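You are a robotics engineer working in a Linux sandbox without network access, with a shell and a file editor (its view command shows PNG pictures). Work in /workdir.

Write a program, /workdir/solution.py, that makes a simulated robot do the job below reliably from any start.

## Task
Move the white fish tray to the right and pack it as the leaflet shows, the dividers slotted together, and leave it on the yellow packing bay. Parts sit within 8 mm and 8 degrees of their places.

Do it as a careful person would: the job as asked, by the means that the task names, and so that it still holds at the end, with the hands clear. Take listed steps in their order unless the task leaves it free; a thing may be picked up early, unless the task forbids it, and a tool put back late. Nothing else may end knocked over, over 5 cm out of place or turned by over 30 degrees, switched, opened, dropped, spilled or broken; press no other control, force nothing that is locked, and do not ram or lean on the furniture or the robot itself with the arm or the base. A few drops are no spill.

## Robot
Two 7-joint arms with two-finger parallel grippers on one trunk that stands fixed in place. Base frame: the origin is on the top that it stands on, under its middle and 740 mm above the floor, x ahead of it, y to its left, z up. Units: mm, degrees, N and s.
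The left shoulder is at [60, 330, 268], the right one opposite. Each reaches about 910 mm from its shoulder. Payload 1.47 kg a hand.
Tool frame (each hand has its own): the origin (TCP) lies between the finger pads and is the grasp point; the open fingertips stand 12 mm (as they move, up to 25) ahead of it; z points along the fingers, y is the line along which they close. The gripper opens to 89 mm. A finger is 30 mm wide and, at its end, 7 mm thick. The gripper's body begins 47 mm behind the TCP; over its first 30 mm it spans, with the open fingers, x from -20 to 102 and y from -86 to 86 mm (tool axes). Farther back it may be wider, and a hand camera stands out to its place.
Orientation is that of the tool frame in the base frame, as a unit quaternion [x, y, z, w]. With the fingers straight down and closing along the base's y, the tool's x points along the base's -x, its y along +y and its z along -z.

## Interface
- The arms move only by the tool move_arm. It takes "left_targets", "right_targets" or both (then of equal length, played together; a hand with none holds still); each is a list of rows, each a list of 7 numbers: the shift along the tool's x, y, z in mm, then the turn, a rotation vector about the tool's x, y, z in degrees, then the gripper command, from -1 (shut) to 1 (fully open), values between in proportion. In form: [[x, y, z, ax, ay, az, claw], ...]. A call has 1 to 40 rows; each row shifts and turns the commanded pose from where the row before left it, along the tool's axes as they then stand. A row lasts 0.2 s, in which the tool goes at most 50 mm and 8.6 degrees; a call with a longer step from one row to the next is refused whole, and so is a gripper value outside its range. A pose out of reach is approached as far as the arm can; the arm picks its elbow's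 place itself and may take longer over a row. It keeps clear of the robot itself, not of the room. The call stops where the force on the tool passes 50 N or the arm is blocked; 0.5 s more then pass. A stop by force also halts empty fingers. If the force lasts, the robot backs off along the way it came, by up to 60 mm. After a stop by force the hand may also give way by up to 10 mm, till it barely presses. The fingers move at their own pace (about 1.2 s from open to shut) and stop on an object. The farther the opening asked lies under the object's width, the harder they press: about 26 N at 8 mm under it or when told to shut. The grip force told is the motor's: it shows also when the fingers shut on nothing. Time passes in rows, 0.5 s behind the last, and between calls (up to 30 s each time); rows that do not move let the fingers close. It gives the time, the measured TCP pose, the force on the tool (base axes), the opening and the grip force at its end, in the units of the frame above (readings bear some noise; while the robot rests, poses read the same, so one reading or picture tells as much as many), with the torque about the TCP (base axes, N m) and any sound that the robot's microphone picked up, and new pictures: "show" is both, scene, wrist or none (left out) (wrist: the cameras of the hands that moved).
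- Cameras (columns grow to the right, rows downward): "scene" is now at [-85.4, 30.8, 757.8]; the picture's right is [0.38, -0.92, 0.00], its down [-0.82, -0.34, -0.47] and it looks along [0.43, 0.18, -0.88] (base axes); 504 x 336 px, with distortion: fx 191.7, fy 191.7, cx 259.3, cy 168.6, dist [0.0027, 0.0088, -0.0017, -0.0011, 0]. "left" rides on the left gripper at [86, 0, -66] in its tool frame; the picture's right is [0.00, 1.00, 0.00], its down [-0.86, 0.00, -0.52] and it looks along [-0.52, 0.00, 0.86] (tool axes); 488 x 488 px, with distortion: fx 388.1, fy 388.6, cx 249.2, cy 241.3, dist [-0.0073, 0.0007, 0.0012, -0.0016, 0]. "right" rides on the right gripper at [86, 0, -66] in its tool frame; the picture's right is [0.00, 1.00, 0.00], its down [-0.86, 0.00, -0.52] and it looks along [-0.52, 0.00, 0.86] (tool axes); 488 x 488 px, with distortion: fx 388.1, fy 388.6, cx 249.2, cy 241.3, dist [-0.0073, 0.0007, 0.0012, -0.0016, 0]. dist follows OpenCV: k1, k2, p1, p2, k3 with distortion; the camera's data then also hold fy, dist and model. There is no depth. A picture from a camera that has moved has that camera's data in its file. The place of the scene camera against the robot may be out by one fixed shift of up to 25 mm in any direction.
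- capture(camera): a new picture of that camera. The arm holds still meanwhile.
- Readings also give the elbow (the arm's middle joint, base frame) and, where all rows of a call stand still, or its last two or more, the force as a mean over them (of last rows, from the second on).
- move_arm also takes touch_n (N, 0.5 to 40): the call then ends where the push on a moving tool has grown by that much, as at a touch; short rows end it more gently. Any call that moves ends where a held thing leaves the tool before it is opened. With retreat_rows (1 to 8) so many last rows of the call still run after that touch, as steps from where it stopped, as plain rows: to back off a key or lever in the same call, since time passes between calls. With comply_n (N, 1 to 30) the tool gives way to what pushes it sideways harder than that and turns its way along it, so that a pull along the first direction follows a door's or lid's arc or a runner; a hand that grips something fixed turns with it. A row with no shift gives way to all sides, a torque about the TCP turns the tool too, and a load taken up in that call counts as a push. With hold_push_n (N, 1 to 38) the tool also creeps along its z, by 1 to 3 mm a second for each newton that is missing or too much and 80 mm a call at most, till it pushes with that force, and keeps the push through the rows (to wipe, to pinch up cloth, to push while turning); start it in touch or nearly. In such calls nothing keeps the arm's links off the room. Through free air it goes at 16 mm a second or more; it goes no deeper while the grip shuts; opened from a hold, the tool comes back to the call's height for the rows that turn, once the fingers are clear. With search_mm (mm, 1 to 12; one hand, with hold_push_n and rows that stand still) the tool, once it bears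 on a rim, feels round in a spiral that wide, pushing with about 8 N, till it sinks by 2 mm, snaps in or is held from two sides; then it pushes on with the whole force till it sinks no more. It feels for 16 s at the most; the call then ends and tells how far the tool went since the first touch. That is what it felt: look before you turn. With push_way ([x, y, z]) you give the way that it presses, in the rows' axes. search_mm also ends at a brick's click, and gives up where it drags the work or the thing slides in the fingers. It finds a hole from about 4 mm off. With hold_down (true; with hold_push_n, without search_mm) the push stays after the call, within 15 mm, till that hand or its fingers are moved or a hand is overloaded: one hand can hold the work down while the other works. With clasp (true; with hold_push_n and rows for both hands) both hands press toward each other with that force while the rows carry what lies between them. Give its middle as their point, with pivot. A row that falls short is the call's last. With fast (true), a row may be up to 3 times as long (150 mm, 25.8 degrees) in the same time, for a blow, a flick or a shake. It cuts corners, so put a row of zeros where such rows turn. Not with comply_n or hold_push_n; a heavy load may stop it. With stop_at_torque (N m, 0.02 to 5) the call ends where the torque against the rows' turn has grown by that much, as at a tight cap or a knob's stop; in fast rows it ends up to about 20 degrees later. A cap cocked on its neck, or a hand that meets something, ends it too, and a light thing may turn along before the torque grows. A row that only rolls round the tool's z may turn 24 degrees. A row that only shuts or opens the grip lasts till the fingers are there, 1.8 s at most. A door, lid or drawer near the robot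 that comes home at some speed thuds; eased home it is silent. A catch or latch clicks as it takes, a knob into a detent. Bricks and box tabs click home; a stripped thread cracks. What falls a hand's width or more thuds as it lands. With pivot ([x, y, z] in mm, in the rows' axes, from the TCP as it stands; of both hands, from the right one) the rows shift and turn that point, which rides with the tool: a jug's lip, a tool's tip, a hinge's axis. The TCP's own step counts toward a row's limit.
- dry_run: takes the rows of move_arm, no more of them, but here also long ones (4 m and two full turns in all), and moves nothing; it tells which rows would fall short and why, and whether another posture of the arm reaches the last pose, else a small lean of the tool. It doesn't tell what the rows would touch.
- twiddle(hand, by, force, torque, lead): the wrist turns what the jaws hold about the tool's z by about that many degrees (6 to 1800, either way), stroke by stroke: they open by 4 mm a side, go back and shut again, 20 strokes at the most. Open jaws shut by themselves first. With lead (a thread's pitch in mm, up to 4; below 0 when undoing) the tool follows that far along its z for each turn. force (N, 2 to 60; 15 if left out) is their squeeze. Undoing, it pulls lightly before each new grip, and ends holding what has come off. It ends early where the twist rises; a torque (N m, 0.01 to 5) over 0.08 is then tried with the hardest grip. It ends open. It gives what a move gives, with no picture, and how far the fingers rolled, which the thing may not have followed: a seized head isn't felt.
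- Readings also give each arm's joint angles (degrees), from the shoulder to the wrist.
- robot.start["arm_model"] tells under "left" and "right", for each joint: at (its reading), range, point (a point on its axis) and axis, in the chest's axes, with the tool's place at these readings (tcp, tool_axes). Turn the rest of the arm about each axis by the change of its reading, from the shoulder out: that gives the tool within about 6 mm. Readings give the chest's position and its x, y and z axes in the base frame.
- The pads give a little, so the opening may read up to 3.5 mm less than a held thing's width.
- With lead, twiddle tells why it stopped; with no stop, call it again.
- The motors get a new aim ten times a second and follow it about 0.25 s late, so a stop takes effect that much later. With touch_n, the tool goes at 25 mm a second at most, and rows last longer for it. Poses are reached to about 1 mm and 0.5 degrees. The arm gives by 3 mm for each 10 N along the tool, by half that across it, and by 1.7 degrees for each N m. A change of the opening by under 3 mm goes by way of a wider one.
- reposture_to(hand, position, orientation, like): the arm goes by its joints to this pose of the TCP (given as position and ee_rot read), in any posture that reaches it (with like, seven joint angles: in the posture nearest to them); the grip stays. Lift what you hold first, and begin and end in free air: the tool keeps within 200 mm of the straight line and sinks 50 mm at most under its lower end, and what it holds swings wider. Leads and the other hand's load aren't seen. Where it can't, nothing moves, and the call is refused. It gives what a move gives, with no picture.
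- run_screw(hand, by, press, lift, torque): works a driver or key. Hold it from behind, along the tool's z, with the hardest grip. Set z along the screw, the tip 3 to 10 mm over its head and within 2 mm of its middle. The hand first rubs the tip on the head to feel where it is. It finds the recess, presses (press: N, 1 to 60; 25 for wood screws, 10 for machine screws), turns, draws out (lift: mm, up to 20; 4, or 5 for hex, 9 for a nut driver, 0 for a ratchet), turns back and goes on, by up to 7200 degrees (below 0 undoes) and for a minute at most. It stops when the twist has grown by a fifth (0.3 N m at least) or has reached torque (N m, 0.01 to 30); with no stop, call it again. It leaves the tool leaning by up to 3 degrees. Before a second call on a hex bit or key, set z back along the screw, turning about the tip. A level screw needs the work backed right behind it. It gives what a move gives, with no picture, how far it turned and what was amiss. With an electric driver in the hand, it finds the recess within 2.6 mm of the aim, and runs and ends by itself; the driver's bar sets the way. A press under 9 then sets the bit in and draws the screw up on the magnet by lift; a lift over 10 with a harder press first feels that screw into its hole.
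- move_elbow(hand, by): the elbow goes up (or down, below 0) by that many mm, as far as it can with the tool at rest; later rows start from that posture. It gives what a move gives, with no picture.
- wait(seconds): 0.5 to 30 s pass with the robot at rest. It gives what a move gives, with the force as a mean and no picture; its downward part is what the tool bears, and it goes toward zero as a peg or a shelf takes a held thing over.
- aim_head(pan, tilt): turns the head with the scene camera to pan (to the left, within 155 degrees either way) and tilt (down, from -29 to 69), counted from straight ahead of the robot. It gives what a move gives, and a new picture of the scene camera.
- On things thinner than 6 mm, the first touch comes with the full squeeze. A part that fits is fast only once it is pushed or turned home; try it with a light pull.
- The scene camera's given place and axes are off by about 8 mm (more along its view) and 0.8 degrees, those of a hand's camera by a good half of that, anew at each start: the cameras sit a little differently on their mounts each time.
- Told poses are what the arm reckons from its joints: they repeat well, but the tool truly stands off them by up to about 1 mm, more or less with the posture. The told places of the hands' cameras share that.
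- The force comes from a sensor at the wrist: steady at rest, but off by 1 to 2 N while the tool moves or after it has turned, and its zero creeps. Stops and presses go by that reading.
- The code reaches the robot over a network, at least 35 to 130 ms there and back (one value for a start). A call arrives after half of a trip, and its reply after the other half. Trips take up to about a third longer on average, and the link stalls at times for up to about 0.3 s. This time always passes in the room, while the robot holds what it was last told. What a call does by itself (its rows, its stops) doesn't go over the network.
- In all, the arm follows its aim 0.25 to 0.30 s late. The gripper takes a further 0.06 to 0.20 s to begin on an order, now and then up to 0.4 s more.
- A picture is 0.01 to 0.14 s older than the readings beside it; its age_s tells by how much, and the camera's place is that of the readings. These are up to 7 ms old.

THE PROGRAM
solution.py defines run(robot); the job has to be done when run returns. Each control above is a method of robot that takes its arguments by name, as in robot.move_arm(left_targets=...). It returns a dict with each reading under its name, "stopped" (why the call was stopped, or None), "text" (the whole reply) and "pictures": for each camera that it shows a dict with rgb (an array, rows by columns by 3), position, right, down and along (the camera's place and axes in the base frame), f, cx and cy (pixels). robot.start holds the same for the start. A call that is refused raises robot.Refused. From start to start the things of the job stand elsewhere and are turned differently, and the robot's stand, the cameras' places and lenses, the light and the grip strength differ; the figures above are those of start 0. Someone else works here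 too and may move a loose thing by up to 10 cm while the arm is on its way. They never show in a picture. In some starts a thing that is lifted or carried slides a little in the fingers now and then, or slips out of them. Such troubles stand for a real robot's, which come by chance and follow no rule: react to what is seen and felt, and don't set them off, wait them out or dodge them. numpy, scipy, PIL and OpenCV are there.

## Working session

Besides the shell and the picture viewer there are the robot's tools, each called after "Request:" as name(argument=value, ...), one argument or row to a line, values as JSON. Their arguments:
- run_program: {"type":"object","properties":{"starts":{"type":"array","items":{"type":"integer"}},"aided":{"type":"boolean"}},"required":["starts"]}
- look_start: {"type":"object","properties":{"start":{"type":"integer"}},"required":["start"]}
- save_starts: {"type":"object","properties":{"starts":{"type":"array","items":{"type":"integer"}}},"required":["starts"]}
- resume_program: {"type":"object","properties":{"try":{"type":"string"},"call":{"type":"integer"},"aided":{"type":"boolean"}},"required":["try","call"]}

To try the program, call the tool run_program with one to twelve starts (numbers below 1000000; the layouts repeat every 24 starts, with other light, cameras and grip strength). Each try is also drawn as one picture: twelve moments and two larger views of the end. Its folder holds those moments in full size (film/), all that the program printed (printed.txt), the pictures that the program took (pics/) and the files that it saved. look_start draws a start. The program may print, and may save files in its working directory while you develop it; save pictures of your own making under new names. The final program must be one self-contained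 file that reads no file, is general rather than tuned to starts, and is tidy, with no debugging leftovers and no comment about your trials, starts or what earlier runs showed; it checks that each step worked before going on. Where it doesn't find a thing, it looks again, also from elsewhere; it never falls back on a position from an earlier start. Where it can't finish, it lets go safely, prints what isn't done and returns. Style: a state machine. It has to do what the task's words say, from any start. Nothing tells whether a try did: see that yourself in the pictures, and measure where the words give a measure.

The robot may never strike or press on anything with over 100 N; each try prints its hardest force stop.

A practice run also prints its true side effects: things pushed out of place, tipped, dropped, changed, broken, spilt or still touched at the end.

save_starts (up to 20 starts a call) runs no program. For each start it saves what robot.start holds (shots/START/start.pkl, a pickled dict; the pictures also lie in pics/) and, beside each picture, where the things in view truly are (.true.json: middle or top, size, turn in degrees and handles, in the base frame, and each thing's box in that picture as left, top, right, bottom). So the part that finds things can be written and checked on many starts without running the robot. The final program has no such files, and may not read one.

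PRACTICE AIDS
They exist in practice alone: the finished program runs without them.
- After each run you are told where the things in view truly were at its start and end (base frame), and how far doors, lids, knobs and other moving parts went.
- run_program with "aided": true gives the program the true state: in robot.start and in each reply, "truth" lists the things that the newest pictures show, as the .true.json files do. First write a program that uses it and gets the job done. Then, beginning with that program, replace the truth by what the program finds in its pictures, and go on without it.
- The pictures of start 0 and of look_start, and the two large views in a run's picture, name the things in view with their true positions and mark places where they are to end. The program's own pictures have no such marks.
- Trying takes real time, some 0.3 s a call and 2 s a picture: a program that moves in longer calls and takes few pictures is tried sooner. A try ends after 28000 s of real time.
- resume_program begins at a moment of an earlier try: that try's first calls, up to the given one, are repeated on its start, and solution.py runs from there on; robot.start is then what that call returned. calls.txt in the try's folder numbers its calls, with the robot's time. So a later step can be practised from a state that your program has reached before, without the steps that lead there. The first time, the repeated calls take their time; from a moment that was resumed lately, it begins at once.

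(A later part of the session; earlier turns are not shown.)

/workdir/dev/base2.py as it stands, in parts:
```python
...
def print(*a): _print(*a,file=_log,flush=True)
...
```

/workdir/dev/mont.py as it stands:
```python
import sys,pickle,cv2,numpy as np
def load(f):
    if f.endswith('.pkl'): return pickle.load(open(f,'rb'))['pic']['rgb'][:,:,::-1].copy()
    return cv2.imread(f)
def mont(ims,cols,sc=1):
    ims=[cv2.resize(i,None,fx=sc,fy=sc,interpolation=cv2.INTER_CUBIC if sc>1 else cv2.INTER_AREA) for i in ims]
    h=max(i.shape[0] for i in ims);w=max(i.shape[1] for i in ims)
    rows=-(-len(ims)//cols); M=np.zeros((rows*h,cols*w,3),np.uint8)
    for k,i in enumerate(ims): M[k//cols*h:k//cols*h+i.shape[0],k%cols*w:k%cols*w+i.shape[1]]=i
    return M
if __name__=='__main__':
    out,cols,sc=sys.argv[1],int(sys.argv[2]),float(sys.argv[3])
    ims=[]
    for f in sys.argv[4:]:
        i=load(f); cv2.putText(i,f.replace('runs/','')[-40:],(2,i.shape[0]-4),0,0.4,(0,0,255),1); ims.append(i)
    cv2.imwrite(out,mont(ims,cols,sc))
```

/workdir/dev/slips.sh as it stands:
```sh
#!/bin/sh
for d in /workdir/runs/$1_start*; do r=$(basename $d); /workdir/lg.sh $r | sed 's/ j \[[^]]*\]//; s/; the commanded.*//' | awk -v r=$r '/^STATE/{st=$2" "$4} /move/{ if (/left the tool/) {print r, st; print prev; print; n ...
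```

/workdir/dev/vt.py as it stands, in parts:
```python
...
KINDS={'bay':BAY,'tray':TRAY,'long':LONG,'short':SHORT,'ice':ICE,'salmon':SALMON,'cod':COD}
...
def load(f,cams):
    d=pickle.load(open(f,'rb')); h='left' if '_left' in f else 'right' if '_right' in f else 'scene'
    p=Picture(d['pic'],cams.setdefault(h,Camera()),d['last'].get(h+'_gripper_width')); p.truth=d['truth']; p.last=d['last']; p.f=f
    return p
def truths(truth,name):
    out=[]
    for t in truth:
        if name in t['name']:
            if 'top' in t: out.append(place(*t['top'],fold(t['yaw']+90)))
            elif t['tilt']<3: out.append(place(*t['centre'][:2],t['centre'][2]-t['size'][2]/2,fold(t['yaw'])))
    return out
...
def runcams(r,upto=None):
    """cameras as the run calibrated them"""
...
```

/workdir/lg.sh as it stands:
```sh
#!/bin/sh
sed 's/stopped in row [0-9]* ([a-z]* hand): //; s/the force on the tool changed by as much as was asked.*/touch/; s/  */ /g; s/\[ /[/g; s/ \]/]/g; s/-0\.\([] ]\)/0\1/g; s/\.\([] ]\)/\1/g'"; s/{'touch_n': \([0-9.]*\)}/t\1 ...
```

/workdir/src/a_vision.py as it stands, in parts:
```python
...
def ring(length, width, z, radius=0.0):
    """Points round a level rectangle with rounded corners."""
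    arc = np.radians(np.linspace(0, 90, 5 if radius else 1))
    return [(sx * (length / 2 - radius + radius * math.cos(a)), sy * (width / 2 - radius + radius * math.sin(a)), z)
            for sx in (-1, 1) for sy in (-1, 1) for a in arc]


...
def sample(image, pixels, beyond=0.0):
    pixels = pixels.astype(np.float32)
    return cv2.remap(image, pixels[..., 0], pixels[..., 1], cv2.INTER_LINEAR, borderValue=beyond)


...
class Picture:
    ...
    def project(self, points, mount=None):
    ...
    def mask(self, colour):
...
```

```bash
cd /workdir; dev/slips.sh 017 | cut -c1-130; ./lg.sh 017_start106 | grep -B7 "SETBACK the left" | cut -c1-170; ./lg.sh 017_start23 | sed 's/ j \[[^]]*\]//' | awk '/SETBACK/{f++} f==1' | grep -v "fit fish" | tail -22 | cut -c1-150; ls runs/017_start23 | grep snap | sed -n 26,40p | tr '\n' ' '
```

```text
017_start100 pick 0
 #44 move l 4 74.0 [338.6 453.8 103.6 1.3 -0.2 -0.1] F [0 0.4 -0.5] w 4.4 0.0 
 #45 move l 6 75.2 [338.2 454.1 126.4 1.3 0 0] F [0.2 0 -0.8] w 0.0 22.8 STOP the held thing left the tool
017_start100 pick 3
 #159 move l 2 269.2 [194.1 720.4 31.7 20.1 0.1 0] F [0.1 0.4 0.1] w 54.1 16.7 
 #160 move l 4 271.3 [194.3 720.4 56.6 20 -0.1 0] F [0 0 0] w 47.6 0.0 STOP the held thing left the tool
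017_start105 pick 4
 #165 move l 4 280.2 [522.6 692.5 56.7 17.1 -0.1 0] F [-0.1 -0.2 -1.7] w 53.9 20.1 
 #166 move l 6 282.2 [522.9 692.5 161.5 17.1 0.4 0.1] F [0 0.2 -0.5] w 47.5 0.1 STOP the held thing left the tool
 TRUE small ice pack [523 690 12 15 0]
017_start106 pick 4
 #165 move l 4 279.1 [524.1 715.9 55.2 -18.5 -0.3 -0.2] F [0 -0.2 0.4] w 43.9 0.1 
 #166 move l 6 279.9 [525.1 716.4 57.8 -18.5 -0.1 0] F [0.5 0.3 1.3] w 47.3 0.5 STOP the held thing left the tool
 TRUE small ice pack [528 717 12 -20 0]
017_start20 lay_in 8
 #227 move l 6 408.9 [321.1 696.8 166.9 -12.4 -14.9 0] F [-0.5 -0.2 -1.1] w 52.0 16.7 
 #228 move l 22 411.9 [276.4 466 166.2 -6.7 -14.7 -1.7] F [0 -0.5 0] w 45.2 0.0 STOP the held thing left the tool
 TRUE cod portion [301 618 15 100 0]
017_start22 pick 4
 #166 move l 2 279.7 [206.9 735.5 31.2 18.6 0.1 0.1] F [0.1 -0.1 0.3] w 54.0 26.1 
 #167 move l 4 281.6 [206.2 735.7 55.4 19.1 0 0] F [0.1 0 -0.3] w 46.8 0.0 STOP the held thing left the tool
017_start23 slot_in 1
 #75 move l 5 129.3 [411.6 503.6 202.5 0.1 0.1 0.1] F [0.1 0 -0.2] w 4.0 25.8 
 #76 move l 11 131.2 [402.8 403.1 200.4 9.4 0.2 0.6] F [0.1 0 0] w 0.0 22.9 STOP the held thing left the tool
 TRUE short divider [384 439 18 0 118]
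017_start23 pick 1
 #88 move l 4 146.7 [410.2 537.6 103.7 -0.6 0.3 -0.5] F [0.1 -0.1 0] w 0.0 20.3 
 #89 move l 6 147.5 [410.8 538.1 105.1 -0.5 0.5 -0.3] F [0.3 0.4 1.1] w 0.0 22.8 STOP the held thing left the tool
 TRUE short divider [387 539 41 0 0]
 #215 move l 7 363.3 [448.9 666.2 382.4 -0.1 26.1 0.1] F [0.3 -0.4 0] w 88.4 0.0 j [-26 -8 -21 107 18 63 -53] 
 #216 snap060_left_find_part.pkl
 fit short divider [711.9 556.6 4 1.7 0 0] step [0.4 1.2 0 0 0 0.8] match 0.52 view 0.49 ERR [288.9 277.6 -17 -88.3] cover 0.76
STATE pick step 2 cpu 12
 #217 move l 12 367.3 [711.3 567.4 253.4 1.4 2.6 -0.1] F [-0.1 -0.3 -0.2] w 18.5 0.1 j [-18 60 -10 21 10 96 -21] 
 #218 move l 3 368.3 [718.6 563.2 226.8 1.7 1.6 0.1] F [-0.1 0.2 -0.2] w 18.5 0.0 j [-17 60 -10 26 9 93 -20] 
 #219 move l 2 369.2 [724.3 560.7 209.8 1.7 1.4 0.1] F [-0.2 0 0] w 18.5 0.0 j [-18 64 -10 21 9 94 -19] 
SETBACK the left arm does not reach its goal
 #79 snap021_left_inspect.pkl
 TRUE short divider [384 439 18 0 118]
 #80 snap022_right_inspect.pkl
 mount [-0.65, -4.73, -10.07, -0.36, -0.11, -0.02]
 fit long divider [365.7 273.4 19.3 0 0 1.7] step [0.5 0.6 -1.7 1.7 0 -0.1] match 0.98 view 1.00 ERR [-1.3 0.3 -1.7 0] 
 fit short divider [423.7 272.9 21 90.1 0 0] step [0 0 0 0 0 0] match 0.00 view 1.00 ERR [39.7 -166.1 38 -89.9] 
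STATE find_part step 1 cpu 5
 #81 repo l 0 136.3 [379 464.7 380.8 -0.4 26 0] F [0.2 0.3 0.3] w 88.8 0.0 
 #82 snap023_left_find_part.pkl
 fit short divider [384.5 538.7 4 -0.1 0 0] step [1.3 -1.4 0 0 0 -0.1] match 0.96 view 1.00 ERR [-0.5 -0.3 -2 -0.1] cover 0.96
 fit short divider [383.5 456.6 4 -6.6 0 0] step [0 2 0 0 0 -1.9] match 0.08 view 1.00 ERR [-0.5 17.6 21 -6.6] cover 0.95
 fit short divider [376.8 456 4 9.1 0 0] step [0 0.4 0 0 0 2.7] match 0.12 view 1.00 ERR [-7.2 17 21 9.1] cover 0.94
 fit short divider [376.6 456.5 4 9 0 0] step [0 0.9 0 0 0 2.7] match 0.11 view 1.00 ERR [-7.4 17.5 21 9] cover 0.94
STATE pick step 1 cpu 6
 #83 move l 7 139.1 [412.2 538.6 179.3 0.2 -0.1 0.1] F [0.1 0.4 0.1] w 17.6 0.2 
 #84 snap024_left_pick.pkl
 fit short divider [382 538 4 -0.1 0 0] step [-2.5 -0.7 0 0 0 -0.1] match 0.95 view 1.00 ERR [-3 -1 -2 -0.1] 
 #85 move l 4 140.6 [410.5 538 113.2 0.2 -0.1 0.1] F [0.5 0.3 0.2] w 17.6 0.0 
 #86 move l 12 t4.0 143.6 [410.5 537.9 78.6 -0.2 0 -0.1] F [-0.1 0.1 -0.1] w 17.6 0.1 
 #87 move l 2 145.3 [410.6 538.3 78.6 -0.3 0.1 -0.1] F [-0.2 2.3 0.1] w 4.0 26.3 
 #88 move l 4 146.7 [410.2 537.6 103.7 -0.6 0.3 -0.5] F [0.1 -0.1 0] w 0.0 20.3 
 #89 move l 6 147.5 [410.8 538.1 105.1 -0.5 0.5 -0.3] F [0.3 0.4 1.1] w 0.0 22.8 STOP the held thing left the tool; the commanded pose is now the meas
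snap026_right_inspect.pkl snap027_left_find_part.pkl snap028_left_pick.pkl snap029_right_slot_in.pkl snap030_left_inspect.pkl snap031_right_inspect.pkl snap032_left_find_part.pkl snap033_left_find_part.pkl snap034_left_find_part.pkl snap035_left_find_part.pkl snap036_left_find_part.pkl snap037_left_inspect.pkl snap038_right_inspect.pkl snap039_left_find_part.pkl snap040_left_find_part.pkl 
```

```bash
cd /workdir && R=runs/017_start23; python3 dev/mont.py /tmp/m.png 3 1 $R/snap023*.pkl $R/snap028*.pkl $R/snap033*.pkl
```

```text
(no output)
```

View /tmp/m.png

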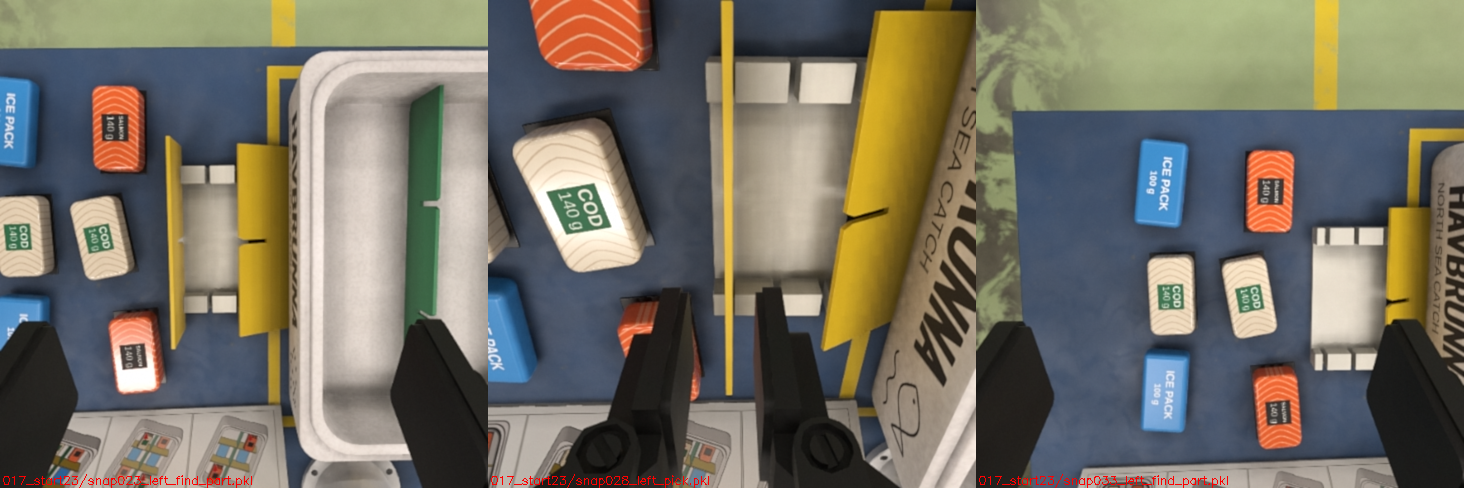

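```bash
cd /workdir && ls . dev start0/pics shots | tr '\n' ' '; ls /tmp/*.png | head -30 | tr '\n' ' '; cat dev/kin.py | head -60
```

```text
.: __pycache__ dev lg.sh mk.sh pics runs shots solution.py src start0 tab.py  dev: base.py base2.py cam.py colstat.py insp.py judge.py kin.py mont.py p1.py proto.py shape.py show.sh slips.sh t0.py t1.py t2.py t3.py t4.py t5.py t6.py t7.py track.py vt.py  shots: 0 1 10 11 12 13 14 15 16 17 18 19 2 20 21 22 23 3 4 5 6 7 8 9  start0/pics: 000_left.json 000_left.png 000_right.json 000_right.png 000_scene.json 000_scene.png /tmp/m.png import pickle,numpy as np
from scipy.spatial.transform import Rotation as Rot
from scipy.optimize import least_squares
from base import down
M=pickle.load(open('/workdir/shots/0/start.pkl','rb'))['arm_model']
def fk(h,q,pts=False):
    m=M[h]; R=np.eye(3); t=np.zeros(3); P=[];A=[]
    for a,p,ax,qi in zip(m['at'],m['point'],m['axis'],q):
        p=np.array(p);ax=np.array(ax)/np.linalg.norm(ax)
        P.append(R@p+t+[0,0,268]);A.append(R@ax)
        r=Rot.from_rotvec(ax*np.radians(qi-a)).as_matrix()
        t=t+R@(p-r@p); R=R@r
    out=(R@np.array(m['tcp'])+t+[0,0,268],R@np.array(m['tool_axes']).T)
    return out+(np.array(P),np.array(A)) if pts else out
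def ik(h,p,R,q0=None):
    if q0 is None:
        az=np.degrees(np.arctan2(p[1]-(330 if h=='left' else -330),p[0]-60)); yaw=np.degrees(np.arctan2(R[1,0],R[0,0]))
        q0=[-az,-10,0,130,0,60,yaw-az] if h=='left' else [az,-10,0,130,0,60,az-yaw]
    def f(q):
        a,B=fk(h,q); return np.r_[a-p,300*Rot.from_matrix(B@R.T).as_rotvec(),0.05*q[2]]
    r=least_squares(f,q0); return r.x,r.cost
if __name__=='__main__':
    np.set_printoptions(precision=1,suppress=True)
    print(fk('left',[0]*7,True))
    for p in [(205,332,50),(205,332,150),(205,332,220),(205,218,50),(265,275,100),(265,275,220),(325,275,220),(162,620,30),(535,735,30)]:
        for yaw,pitch in [(0,0),(0,-15),(0,15),(90,0)]:
            q,c=ik('left',np.array(p,float),down(yaw,pitch)); print(p,yaw,pitch,q,round(c,1))
```

View /workdir/start0/pics/000_scene.png

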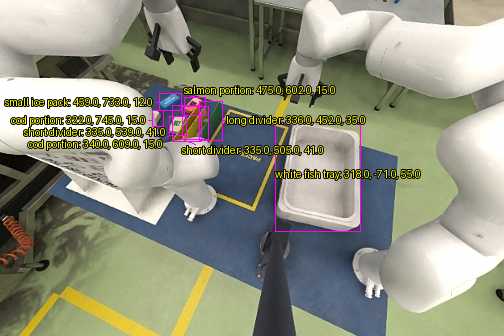

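```bash
cd /workdir && ls pics runs/002_start1 runs/004_start1 | tr '\n' ' ' | cut -c1-1500; ls runs/00*/*leaf* 2>/dev/null | head
```

```text
pics: a.png b.png m.png m0.png m1.png  runs/002_start1: pics  runs/004_start1: calls.txt film film.png pics printed.txt snap01_left.pkl snap02_left.pkl snap03_left.pkl snap04_left.pkl snap05_left.pkl snap06_left.pkl snap07_left.pkl snap08_right.pkl snap09_right.pkl snap10_scene.pkl solution.py 
runs/006_start1/snap007_left_leaflet.pkl
runs/007_start0/snap001_left_leaflet.pkl
runs/007_start11/snap001_left_leaflet.pkl
runs/007_start14/snap001_left_leaflet.pkl
runs/007_start2/snap001_left_leaflet.pkl
runs/007_start3/snap001_left_leaflet.pkl
runs/007_start8/snap001_left_leaflet.pkl
```

```bash
cd /workdir && python3 dev/mont.py /tmp/m.png 1 2 runs/007_start2/snap001_left_leaflet.pkl
```

```text
(no output)
```

View /tmp/m.png

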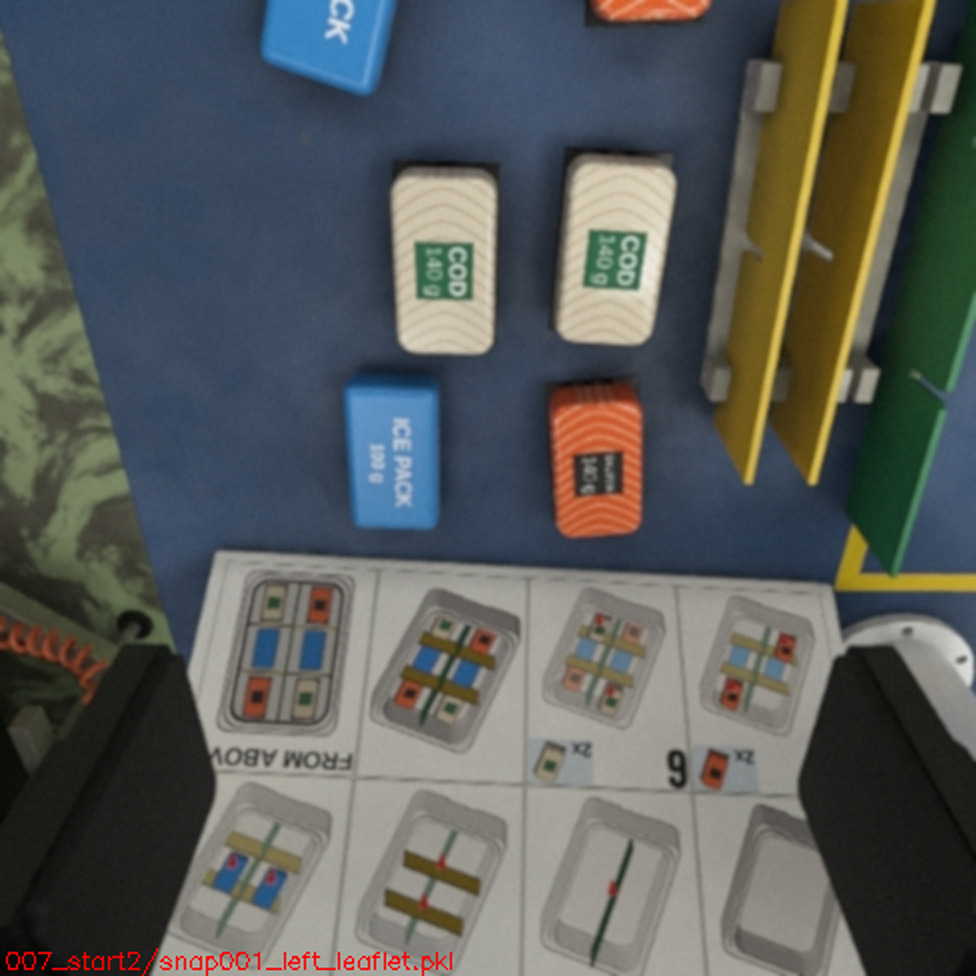

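```bash
cd /workdir && for r in runs/00[5-9]_* runs/01[0-4]_*; do python3 - $r <<'E'
import sys,glob,pickle
r=sys.argv[1]; seen=[]; bay=None
for f in sorted(glob.glob(r+'/snap*.pkl')):
    d=pickle.load(open(f,'rb'))
    for t in d.get('truth') or []:
        if 'bay' in t['name']: bay=t['top']
        if 'tray' in t['name']:
            v=tuple(t['centre'])+(t['yaw'],t['tilt'])
            if v not in seen: seen.append(v)
print(r,bay,seen[:6])
E
done; ls runs/006_start1 runs/010_start0 | grep -v snap | tr '\n' ' '; sed 's/ j \[[^]]*\]//' runs/007_start3/log.txt 2>/dev/null | grep -iE "move r|right" | head -14 | cut -c1-220
```

```text
runs/005_start1 [315.0, 275.0, 0.0] [(288.0, -43.0, 55.0, -164.0, 0)]
runs/006_start1 [315.0, 275.0, 0.0] [(288.0, -43.0, 55.0, -164.0, 0), (277.0, -4.0, 54.0, -161.0, 0), (416.0, 107.0, 55.0, -166.0, 0), (417.0, 107.0, 55.0, -166.0, 0)]
runs/007_start0 [315.0, 275.0, 0.0] [(318.0, -71.0, 55.0, -171.0, 0), (341.0, 266.0, 68.0, -180.0, 1), (340.0, 266.0, 55.0, 179.0, 0), (340.0, 264.0, 55.0, 179.0, 0), (340.0, 265.0, 55.0, 179.0, 0)]
runs/007_start11 [315.0, 275.0, 0.0] [(332.0, -31.0, 55.0, -177.0, 0), (341.0, 266.0, 68.0, 180.0, 1), (340.0, 266.0, 55.0, 179.0, 0), (340.0, 267.0, 55.0, 179.0, 0), (339.0, 271.0, 55.0, 178.0, 0), (419.0, 88.0, 55.0, -164.0, 0)]
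runs/007_start14 [365.0, 225.0, 0.0] [(320.0, -47.0, 55.0, 161.0, 0), (381.0, 216.0, 64.0, -180.0, 0), (366.0, 226.0, 55.0, 180.0, 0), (369.0, 233.0, 55.0, -179.0, 0), (367.0, 238.0, 55.0, -179.0, 0), (391.0, 94.0, 55.0, -156.0, 0)]
runs/007_start2 [365.0, 225.0, 0.0] [(290.0, -37.0, 55.0, 163.0, 0), (376.0, 216.0, 67.0, -180.0, 0), (365.0, 226.0, 55.0, 180.0, 0), (366.0, 227.0, 55.0, 180.0, 0), (366.0, 226.0, 55.0, 180.0, 0), (367.0, 226.0, 55.0, 180.0, 0)]
runs/007_start3 [315.0, 275.0, 0.0] [(301.0, 62.0, 55.0, -168.0, 0), (342.0, 266.0, 67.0, 180.0, 0), (342.0, 270.0, 55.0, 179.0, 0), (342.0, 269.0, 55.0, 179.0, 0), (342.0, 270.0, 55.0, 180.0, 0), (343.0, 269.0, 55.0, 179.0, 0)]
runs/007_start8 [365.0, 225.0, 0.0] [(262.0, -82.0, 55.0, -179.0, 0), (381.0, 215.0, 66.0, -180.0, 1), (366.0, 225.0, 55.0, -180.0, 0), (367.0, 225.0, 55.0, 180.0, 0), (370.0, 231.0, 55.0, -179.0, 0), (368.0, 238.0, 55.0, -179.0, 0)]
runs/008_start2 None []
runs/009_start2 None []
runs/010_start0 [315.0, 275.0, 0.0] [(355.0, 276.0, 56.0, 180.0, 0), (336.0, 274.0, 55.0, 175.0, 0), (337.0, 276.0, 55.0, 176.0, 0)]
runs/011_start0 [315.0, 275.0, 0.0] [(318.0, -71.0, 55.0, -171.0, 0), (350.0, 259.0, 55.0, -180.0, 0), (342.0, 277.0, 56.0, -180.0, 0), (342.0, 277.0, 55.0, -180.0, 0), (342.0, 272.0, 55.0, 180.0, 0), (343.0, 270.0, 55.0, -180.0, 0)]
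runs/012_start0 None []
runs/013_start0 [315.0, 275.0, 0.0] [(318.0, -71.0, 55.0, -171.0, 0), (351.0, 248.0, 55.0, 180.0, 0), (342.0, 263.0, 55.0, -180.0, 0)]
runs/014_start0 [315.0, 275.0, 0.0] [(318.0, -71.0, 55.0, -171.0, 0), (351.0, 248.0, 55.0, -180.0, 0), (345.0, 259.0, 55.0, -180.0, 0), (342.0, 264.0, 55.0, 180.0, 0), (342.0, 263.0, 55.0, 180.0, 0), (351.0, 260.0, 55.0, 180.0, 0)]
runs/006_start1: calls.txt film film.png pics printed.txt solution.py  runs/010_start0: calls.txt film film.png log.txt pics printed.txt solution.py 
```

```bash
cd /workdir && sed 's/ j \[[^]]*\]//; s/  */ /g' runs/010_start0/log.txt | head -24 | cut -c1-200; python3 - <<'E'
import json
d=json.load(open('/workdir/shots/0/pics/000_scene.true.json')) if __import__('os').path.exists('/workdir/shots/0/pics/000_scene.true.json') else None
print([t for t in (d if isinstance(d,list) else d.get('things',d)) if 'bay' in str(t) or 'tray' in str(t)])
E
```

```text
right 31.2 [ 338. -194.3 88. ] [ 9.1 0.1 -0.2] err [0.1 0.2 0.2] [-0. 0.1 0.1] F [-0.9, 0.6, -0.2] T [-0.08, -0.16, 0.01] w 88.8 0.0 
right 33.0 [ 338. -194.3 88. ] [ 9.1 0.1 -0.2] err [ 0. 0.3 -0.3] [-0. 0.1 -0. ] F [-1.2, 0.6, 0.1] T [-0.08, -0.19, 0.0] w 29.7 0.1 
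right 34.4 [ 338. -194.3 88. ] [ 9.1 0.1 -0.2] err [ 0. 0.3 -0.3] [-0. 0.1 -0. ] F [-1.0, 0.4, 0.1] T [-0.07, -0.18, -0.03] w 24.0 5.2 
right 40.1 [356. 150. 88.] [-0. -0. 0.] err [0.1 0.2 1.7] [-0.1 -0.1 -0.1] F [-1.0, 0.8, 0.1] T [-0.06, -0.18, -0.02] w 24.0 5.1 
 INHAND tray [ -1.3 -125.9 33.5] 0.1 0 [0.0, 111.0] [355.0, 276.0, 56.0]
right 41.8 [344. 150. 88.] [-0. -0. 0.] err [-0.1 -0.1 0. ] [-0.2 -0.1 0.1] F [-0.7, 0.4, 0.1] T [-0.01, -0.11, -0.02] w 24.0 5.3 
right 42.5 [341. 150. 88.] [-0. -0. 0.] err [0.6 0.1 0. ] [0.2 0.3 0.3] F [-0.9, 0.2, -0.5] T [-0.01, -0.16, -0.07] w 24.0 5.2 
right 43.5 [338. 150. 88.] [-0. -0. 0.] err [ 1.2 -0.7 0. ] [-0.2 -0. 0.1] F [1.3, -0.5, -0.4] T [-0.14, -0.23, -0.15] w 24.0 5.0 
right 44.5 [335. 150. 88.] [-0. -0. 0.] err [ 1.1 -0.9 0.1] [-0.3 0.1 0. ] F [2.4, -1.6, 0.1] T [-0.14, -0.27, -0.2] w 24.3 5.9 
right 45.5 [332. 150. 88.] [-0. -0. 0.] err [ 1.3 -1. -0.4] [-0.1 0. -0.3] F [4.2, -2.7, 0.4] T [-0.16, -0.28, -0.25] w 24.9 7.5 
right 46.5 [329. 150. 88.] [-0. -0. 0.] err [ 1. -1.4 -0.1] [-0. 0.1 -0.3] F [5.3, -3.9, -0.5] T [-0.17, -0.3, -0.28] w 25.5 8.8 
right 47.5 [326. 150. 88.] [-0. -0. 0.] err [ 0.7 -0.5 0.1] [-0.2 0.2 -0.3] F [6.9, -5.2, -0.4] T [-0.15, -0.25, -0.3] w 26.1 8.9 
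right 48.5 [323. 150. 88.] [-0. -0. 0.] err [ 1.1 -0.8 0.1] [-0.3 -0.1 0.1] F [7.3, -5.1, -1.1] T [-0.26, -0.39, -0.33] w 26.4 10.5 
 INHAND tray [ 11.2 -124.8 33.3] -4.7 0 [0.0, 110.0] [336.0, 274.0, 55.0]
right 50.4 [350. 150. 88.] [-0. -0. 0.] err [-6.8 4.8 0.6] [ 1.3 -0.5 0.7] F [-0.4, -0.2, -0.9] T [-0.16, -0.24, -0.1] w 24.0 4.9 
left 52.2 [500. 330. 420.] [-0. 20. 0.] err [ 0.5 -0.1 0.6] [0. 0. 0.] F [1.6, 2.0, 4.5] T [-0.3, 0.47, -0.09] w 88.8 0.2 
right 53.2 [344. 150. 88.] [-0. -0. 0.] err [-0.8 0.4 0.1] [ 0.5 -0.2 0. ] F [-1.2, 0.4, -0.2] T [-0.04, -0.18, -0.01] w 23.7 4.8 
right 54.0 [341. 150. 88.] [-0. -0. 0.] err [ 0. -0.5 0.3] [-0.3 0.2 -0.2] F [-1.4, 0.6, -0.4] T [0.01, -0.2, 0.04] w 24.0 5.3 
right 54.9 [338. 150. 88.] [-0. -0. 0.] err [ 1.2 -0.3 0.1] [-0.1 0.1 0.2] F [0.8, -0.2, -0.4] T [-0.06, -0.17, -0.09] w 24.0 4.9 
right 56.0 [335. 150. 88.] [-0. -0. 0.] err [ 1.3 -1.9 0.3] [-0.2 -0.2 -0.1] F [2.3, -1.5, -0.4] T [-0.08, -0.23, -0.19] w 24.0 5.5 
right 57.0 [332. 150. 88.] [-0. -0. 0.] err [0.9 0.1 0.1] [-0.3 0.1 -0.3] F [3.4, -2.4, 1.6] T [-0.12, -0.26, -0.21] w 24.9 6.1 
right 57.9 [329. 150. 88.] [-0. -0. 0.] err [ 1.8 -0.9 0.1] [-0.1 0.3 0. ] F [4.6, -3.0, 0.7] T [-0.16, -0.3, -0.25] w 25.2 7.7 
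right 58.9 [326. 150. 88.] [-0. -0. 0.] err [ 0.7 -1.2 0. ] [-0. 0.2 -0.1] F [5.8, -4.0, 0.6] T [-0.21, -0.35, -0.28] w 25.5 9.6 
right 59.9 [323. 150. 88.] [-0. -0. 0.] err [ 1.3 -0.5 0.1] [-0.1 -0. 0.1] F [6.8, -5.0, 1.0] T [-0.25, -0.45, -0.31] w 26.1 10.0 
[{'name': 'yellow packing bay', 'top': [315.0, 275.0, 0.0], 'size': [320.0, 444.0], 'yaw': 90.0}, {'name': 'white fish tray', 'centre': [318.0, -71.0, 55.0], 'size': [400.0, 275.0, 110.0], 'yaw': -171.0, 'tilt': 0, 'foot_top_z': [0.0, 110.0], 'box': [275, 122, 360, 231]}]
```

View /workdir/runs/017_start108/film.png

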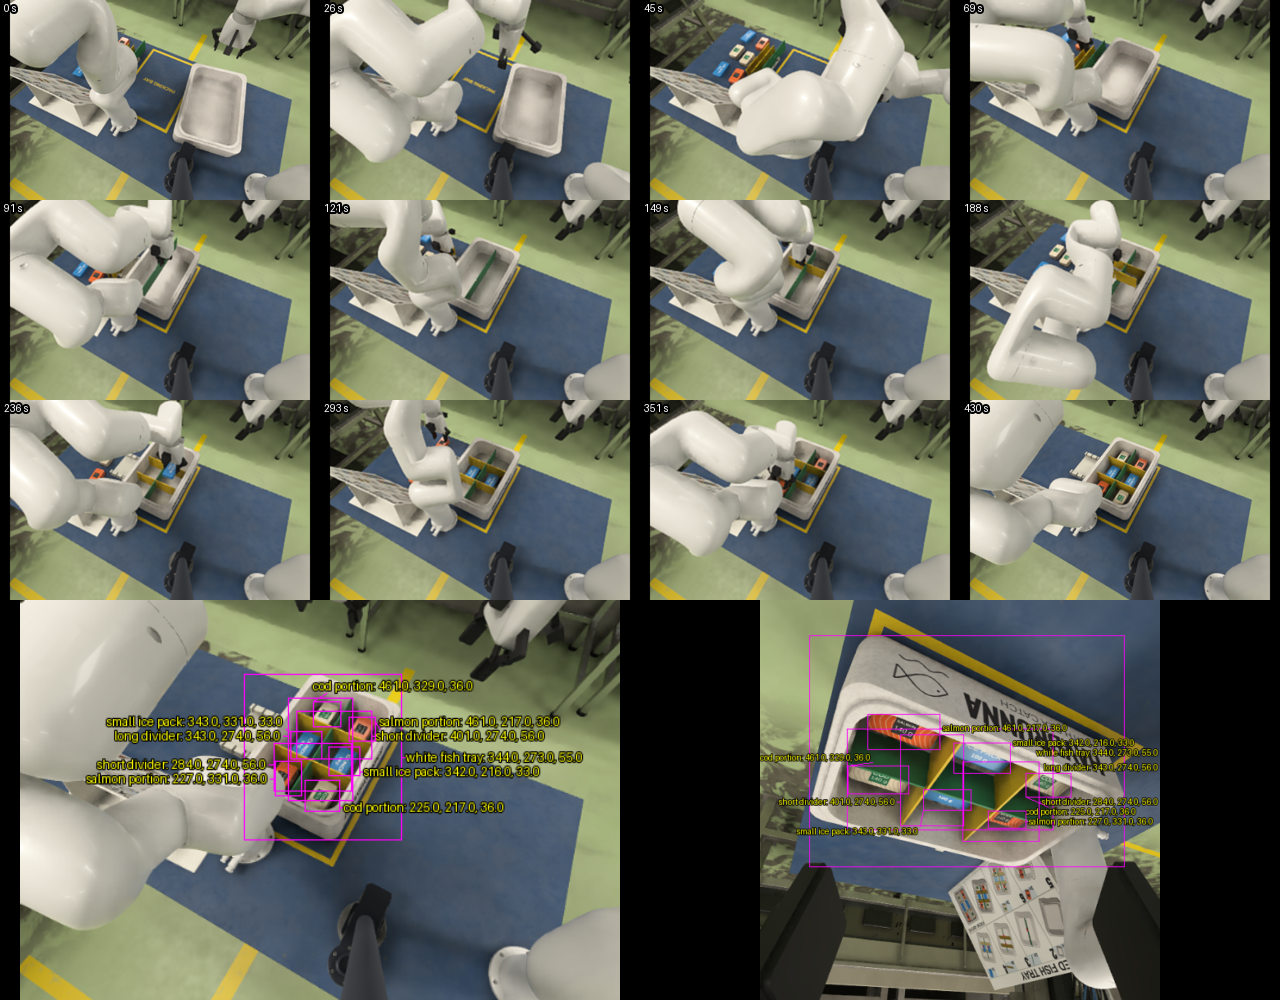

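```bash
cd /workdir && cat > dev/t8.py <<'E'
from vt import *
rows=[]
for r in sorted(glob.glob('runs/01[567]_*')):
    cams=runcams(r); p=load(sorted(glob.glob(r+'/snap*left_inspect.pkl'))[-1],cams)
    cods=[c for c in truths(p.truth,'cod') if c.p[2]>15]; 
    if not cods: continue
    T=truths(p.truth,'tray')[0]
    pts=np.array([(x,y,30) for x in (-38,-33,-28,-23,23,28,33,38) for y in range(-18,19,4)],float)
    c=np.vstack([sample(p.chroma,p.project(c(pts))[None])[0] for c in cods])
    m=np.zeros(p.clear.shape,np.uint8); cv2.fillConvexPoly(m,cv2.convexHull(p.project(T(ring(340,216,110,20))).astype(np.int32)),1)
    for n,k in KINDS.items():
        if n in('bay','tray'): continue
        for t in truths(p.truth,n):
            cv2.fillConvexPoly(m,cv2.convexHull(p.project(t(ring(k.size[0]+8,k.size[1]+8,0)+ring(k.size[0]+8,k.size[1]+8,k.size[2]+2))).astype(np.int32)),0)
    w=p.chroma[m>0]
    rows.append(np.r_[np.percentile(c[:,1],[50,90]),np.percentile(w[:,1],[2,50]),[(p.mask(k)*m).sum() for k in ('green','yellow','any blue','blue','orange')]])
print(np.array(rows))
E
python3 dev/t8.py
```

```text
[[  -0.09    0.06   -0.09   -0.02    0.      0.      0.      0.      0.  ]
 [  -0.13   -0.12   -0.21   -0.04    0.      0.      0.      0.      0.  ]
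 [  -0.1    -0.05   -0.09   -0.03    0.      0.      0.      0.      0.  ]
 [  -0.1    -0.04   -0.09   -0.03    0.      0.      0.      0.      0.  ]
 [  -0.1    -0.03   -0.09   -0.03    0.      0.      0.      0.      0.  ]
 [  -0.12   -0.11   -0.42   -0.05 3921.      0.      0.      0.      0.  ]
 [  -0.08    0.04   -0.26   -0.01    0.      0.      0.      0.      0.  ]
 [  -0.1    -0.03   -0.09   -0.03    0.      0.      0.      0.      0.  ]
 [  -0.1    -0.06   -0.09   -0.03    0.      0.      0.      0.      0.  ]
 [  -0.09    0.05   -0.24   -0.01    0.      0.      0.      0.      0.  ]
 [  -0.09   -0.04   -0.11   -0.03    0.      0.      0.      0.      0.  ]
 [  -0.1    -0.06   -0.1    -0.03    0.      0.      0.      0.      0.  ]
 [  -0.1    -0.05   -0.11   -0.03    0.      0.      0.      0.      0.  ]
 [  -0.1    -0.04   -0.11   -0.03    0.      0.      0.      0.      0.  ]
 [  -0.1    -0.     -0.11   -0.03    0.      0.      0.      0.      0.  ]
 [  -0.11   -0.03   -0.08   -0.03    0.      0.      0.      0.      0.  ]
 [  -0.1    -0.03   -0.1    -0.03    0.      0.      0.      0.      0.  ]
 [  -0.11   -0.06   -0.1    -0.03    0.      0.      0.      0.      0.  ]
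 [  -0.1    -0.06   -0.1    -0.03    0.      0.      0.      0.      0.  ]
 [  -0.1    -0.02   -0.1    -0.03    0.      0.      0.      0.      0.  ]
 [  -0.12   -0.05   -0.14   -0.04    0.      0.      0.      0.      0.  ]
 [  -0.09   -0.01   -0.11   -0.03    0.      0.      0.      0.      0.  ]
 [  -0.1    -0.06   -0.1    -0.03    0.      0.      0.      0.      0.  ]
 [  -0.09   -0.04   -0.1    -0.03    0.      0.      0.      0.      0.  ]
 [  -0.1    -0.07   -0.1    -0.03    0.      0.      0.      0.      0.  ]
 [  -0.09   -0.02   -0.26   -0.01    0.      0.      0.      0.      0.  ]
 [  -0.14   -0.12   -0.2    -0.05    0.      0.      0.      0.      0.  ]
 [  -0.13   -0.11   -0.2    -0.04    0.      0.      0.      0.      0.  ]
 [  -0.11   -0.03   -0.12   -0.04    0.      0.      0.      0.      0.  ]
 [  -0.1    -0.03   -0.09   -0.02    0.      0.      0.      0.      0.  ]]
```

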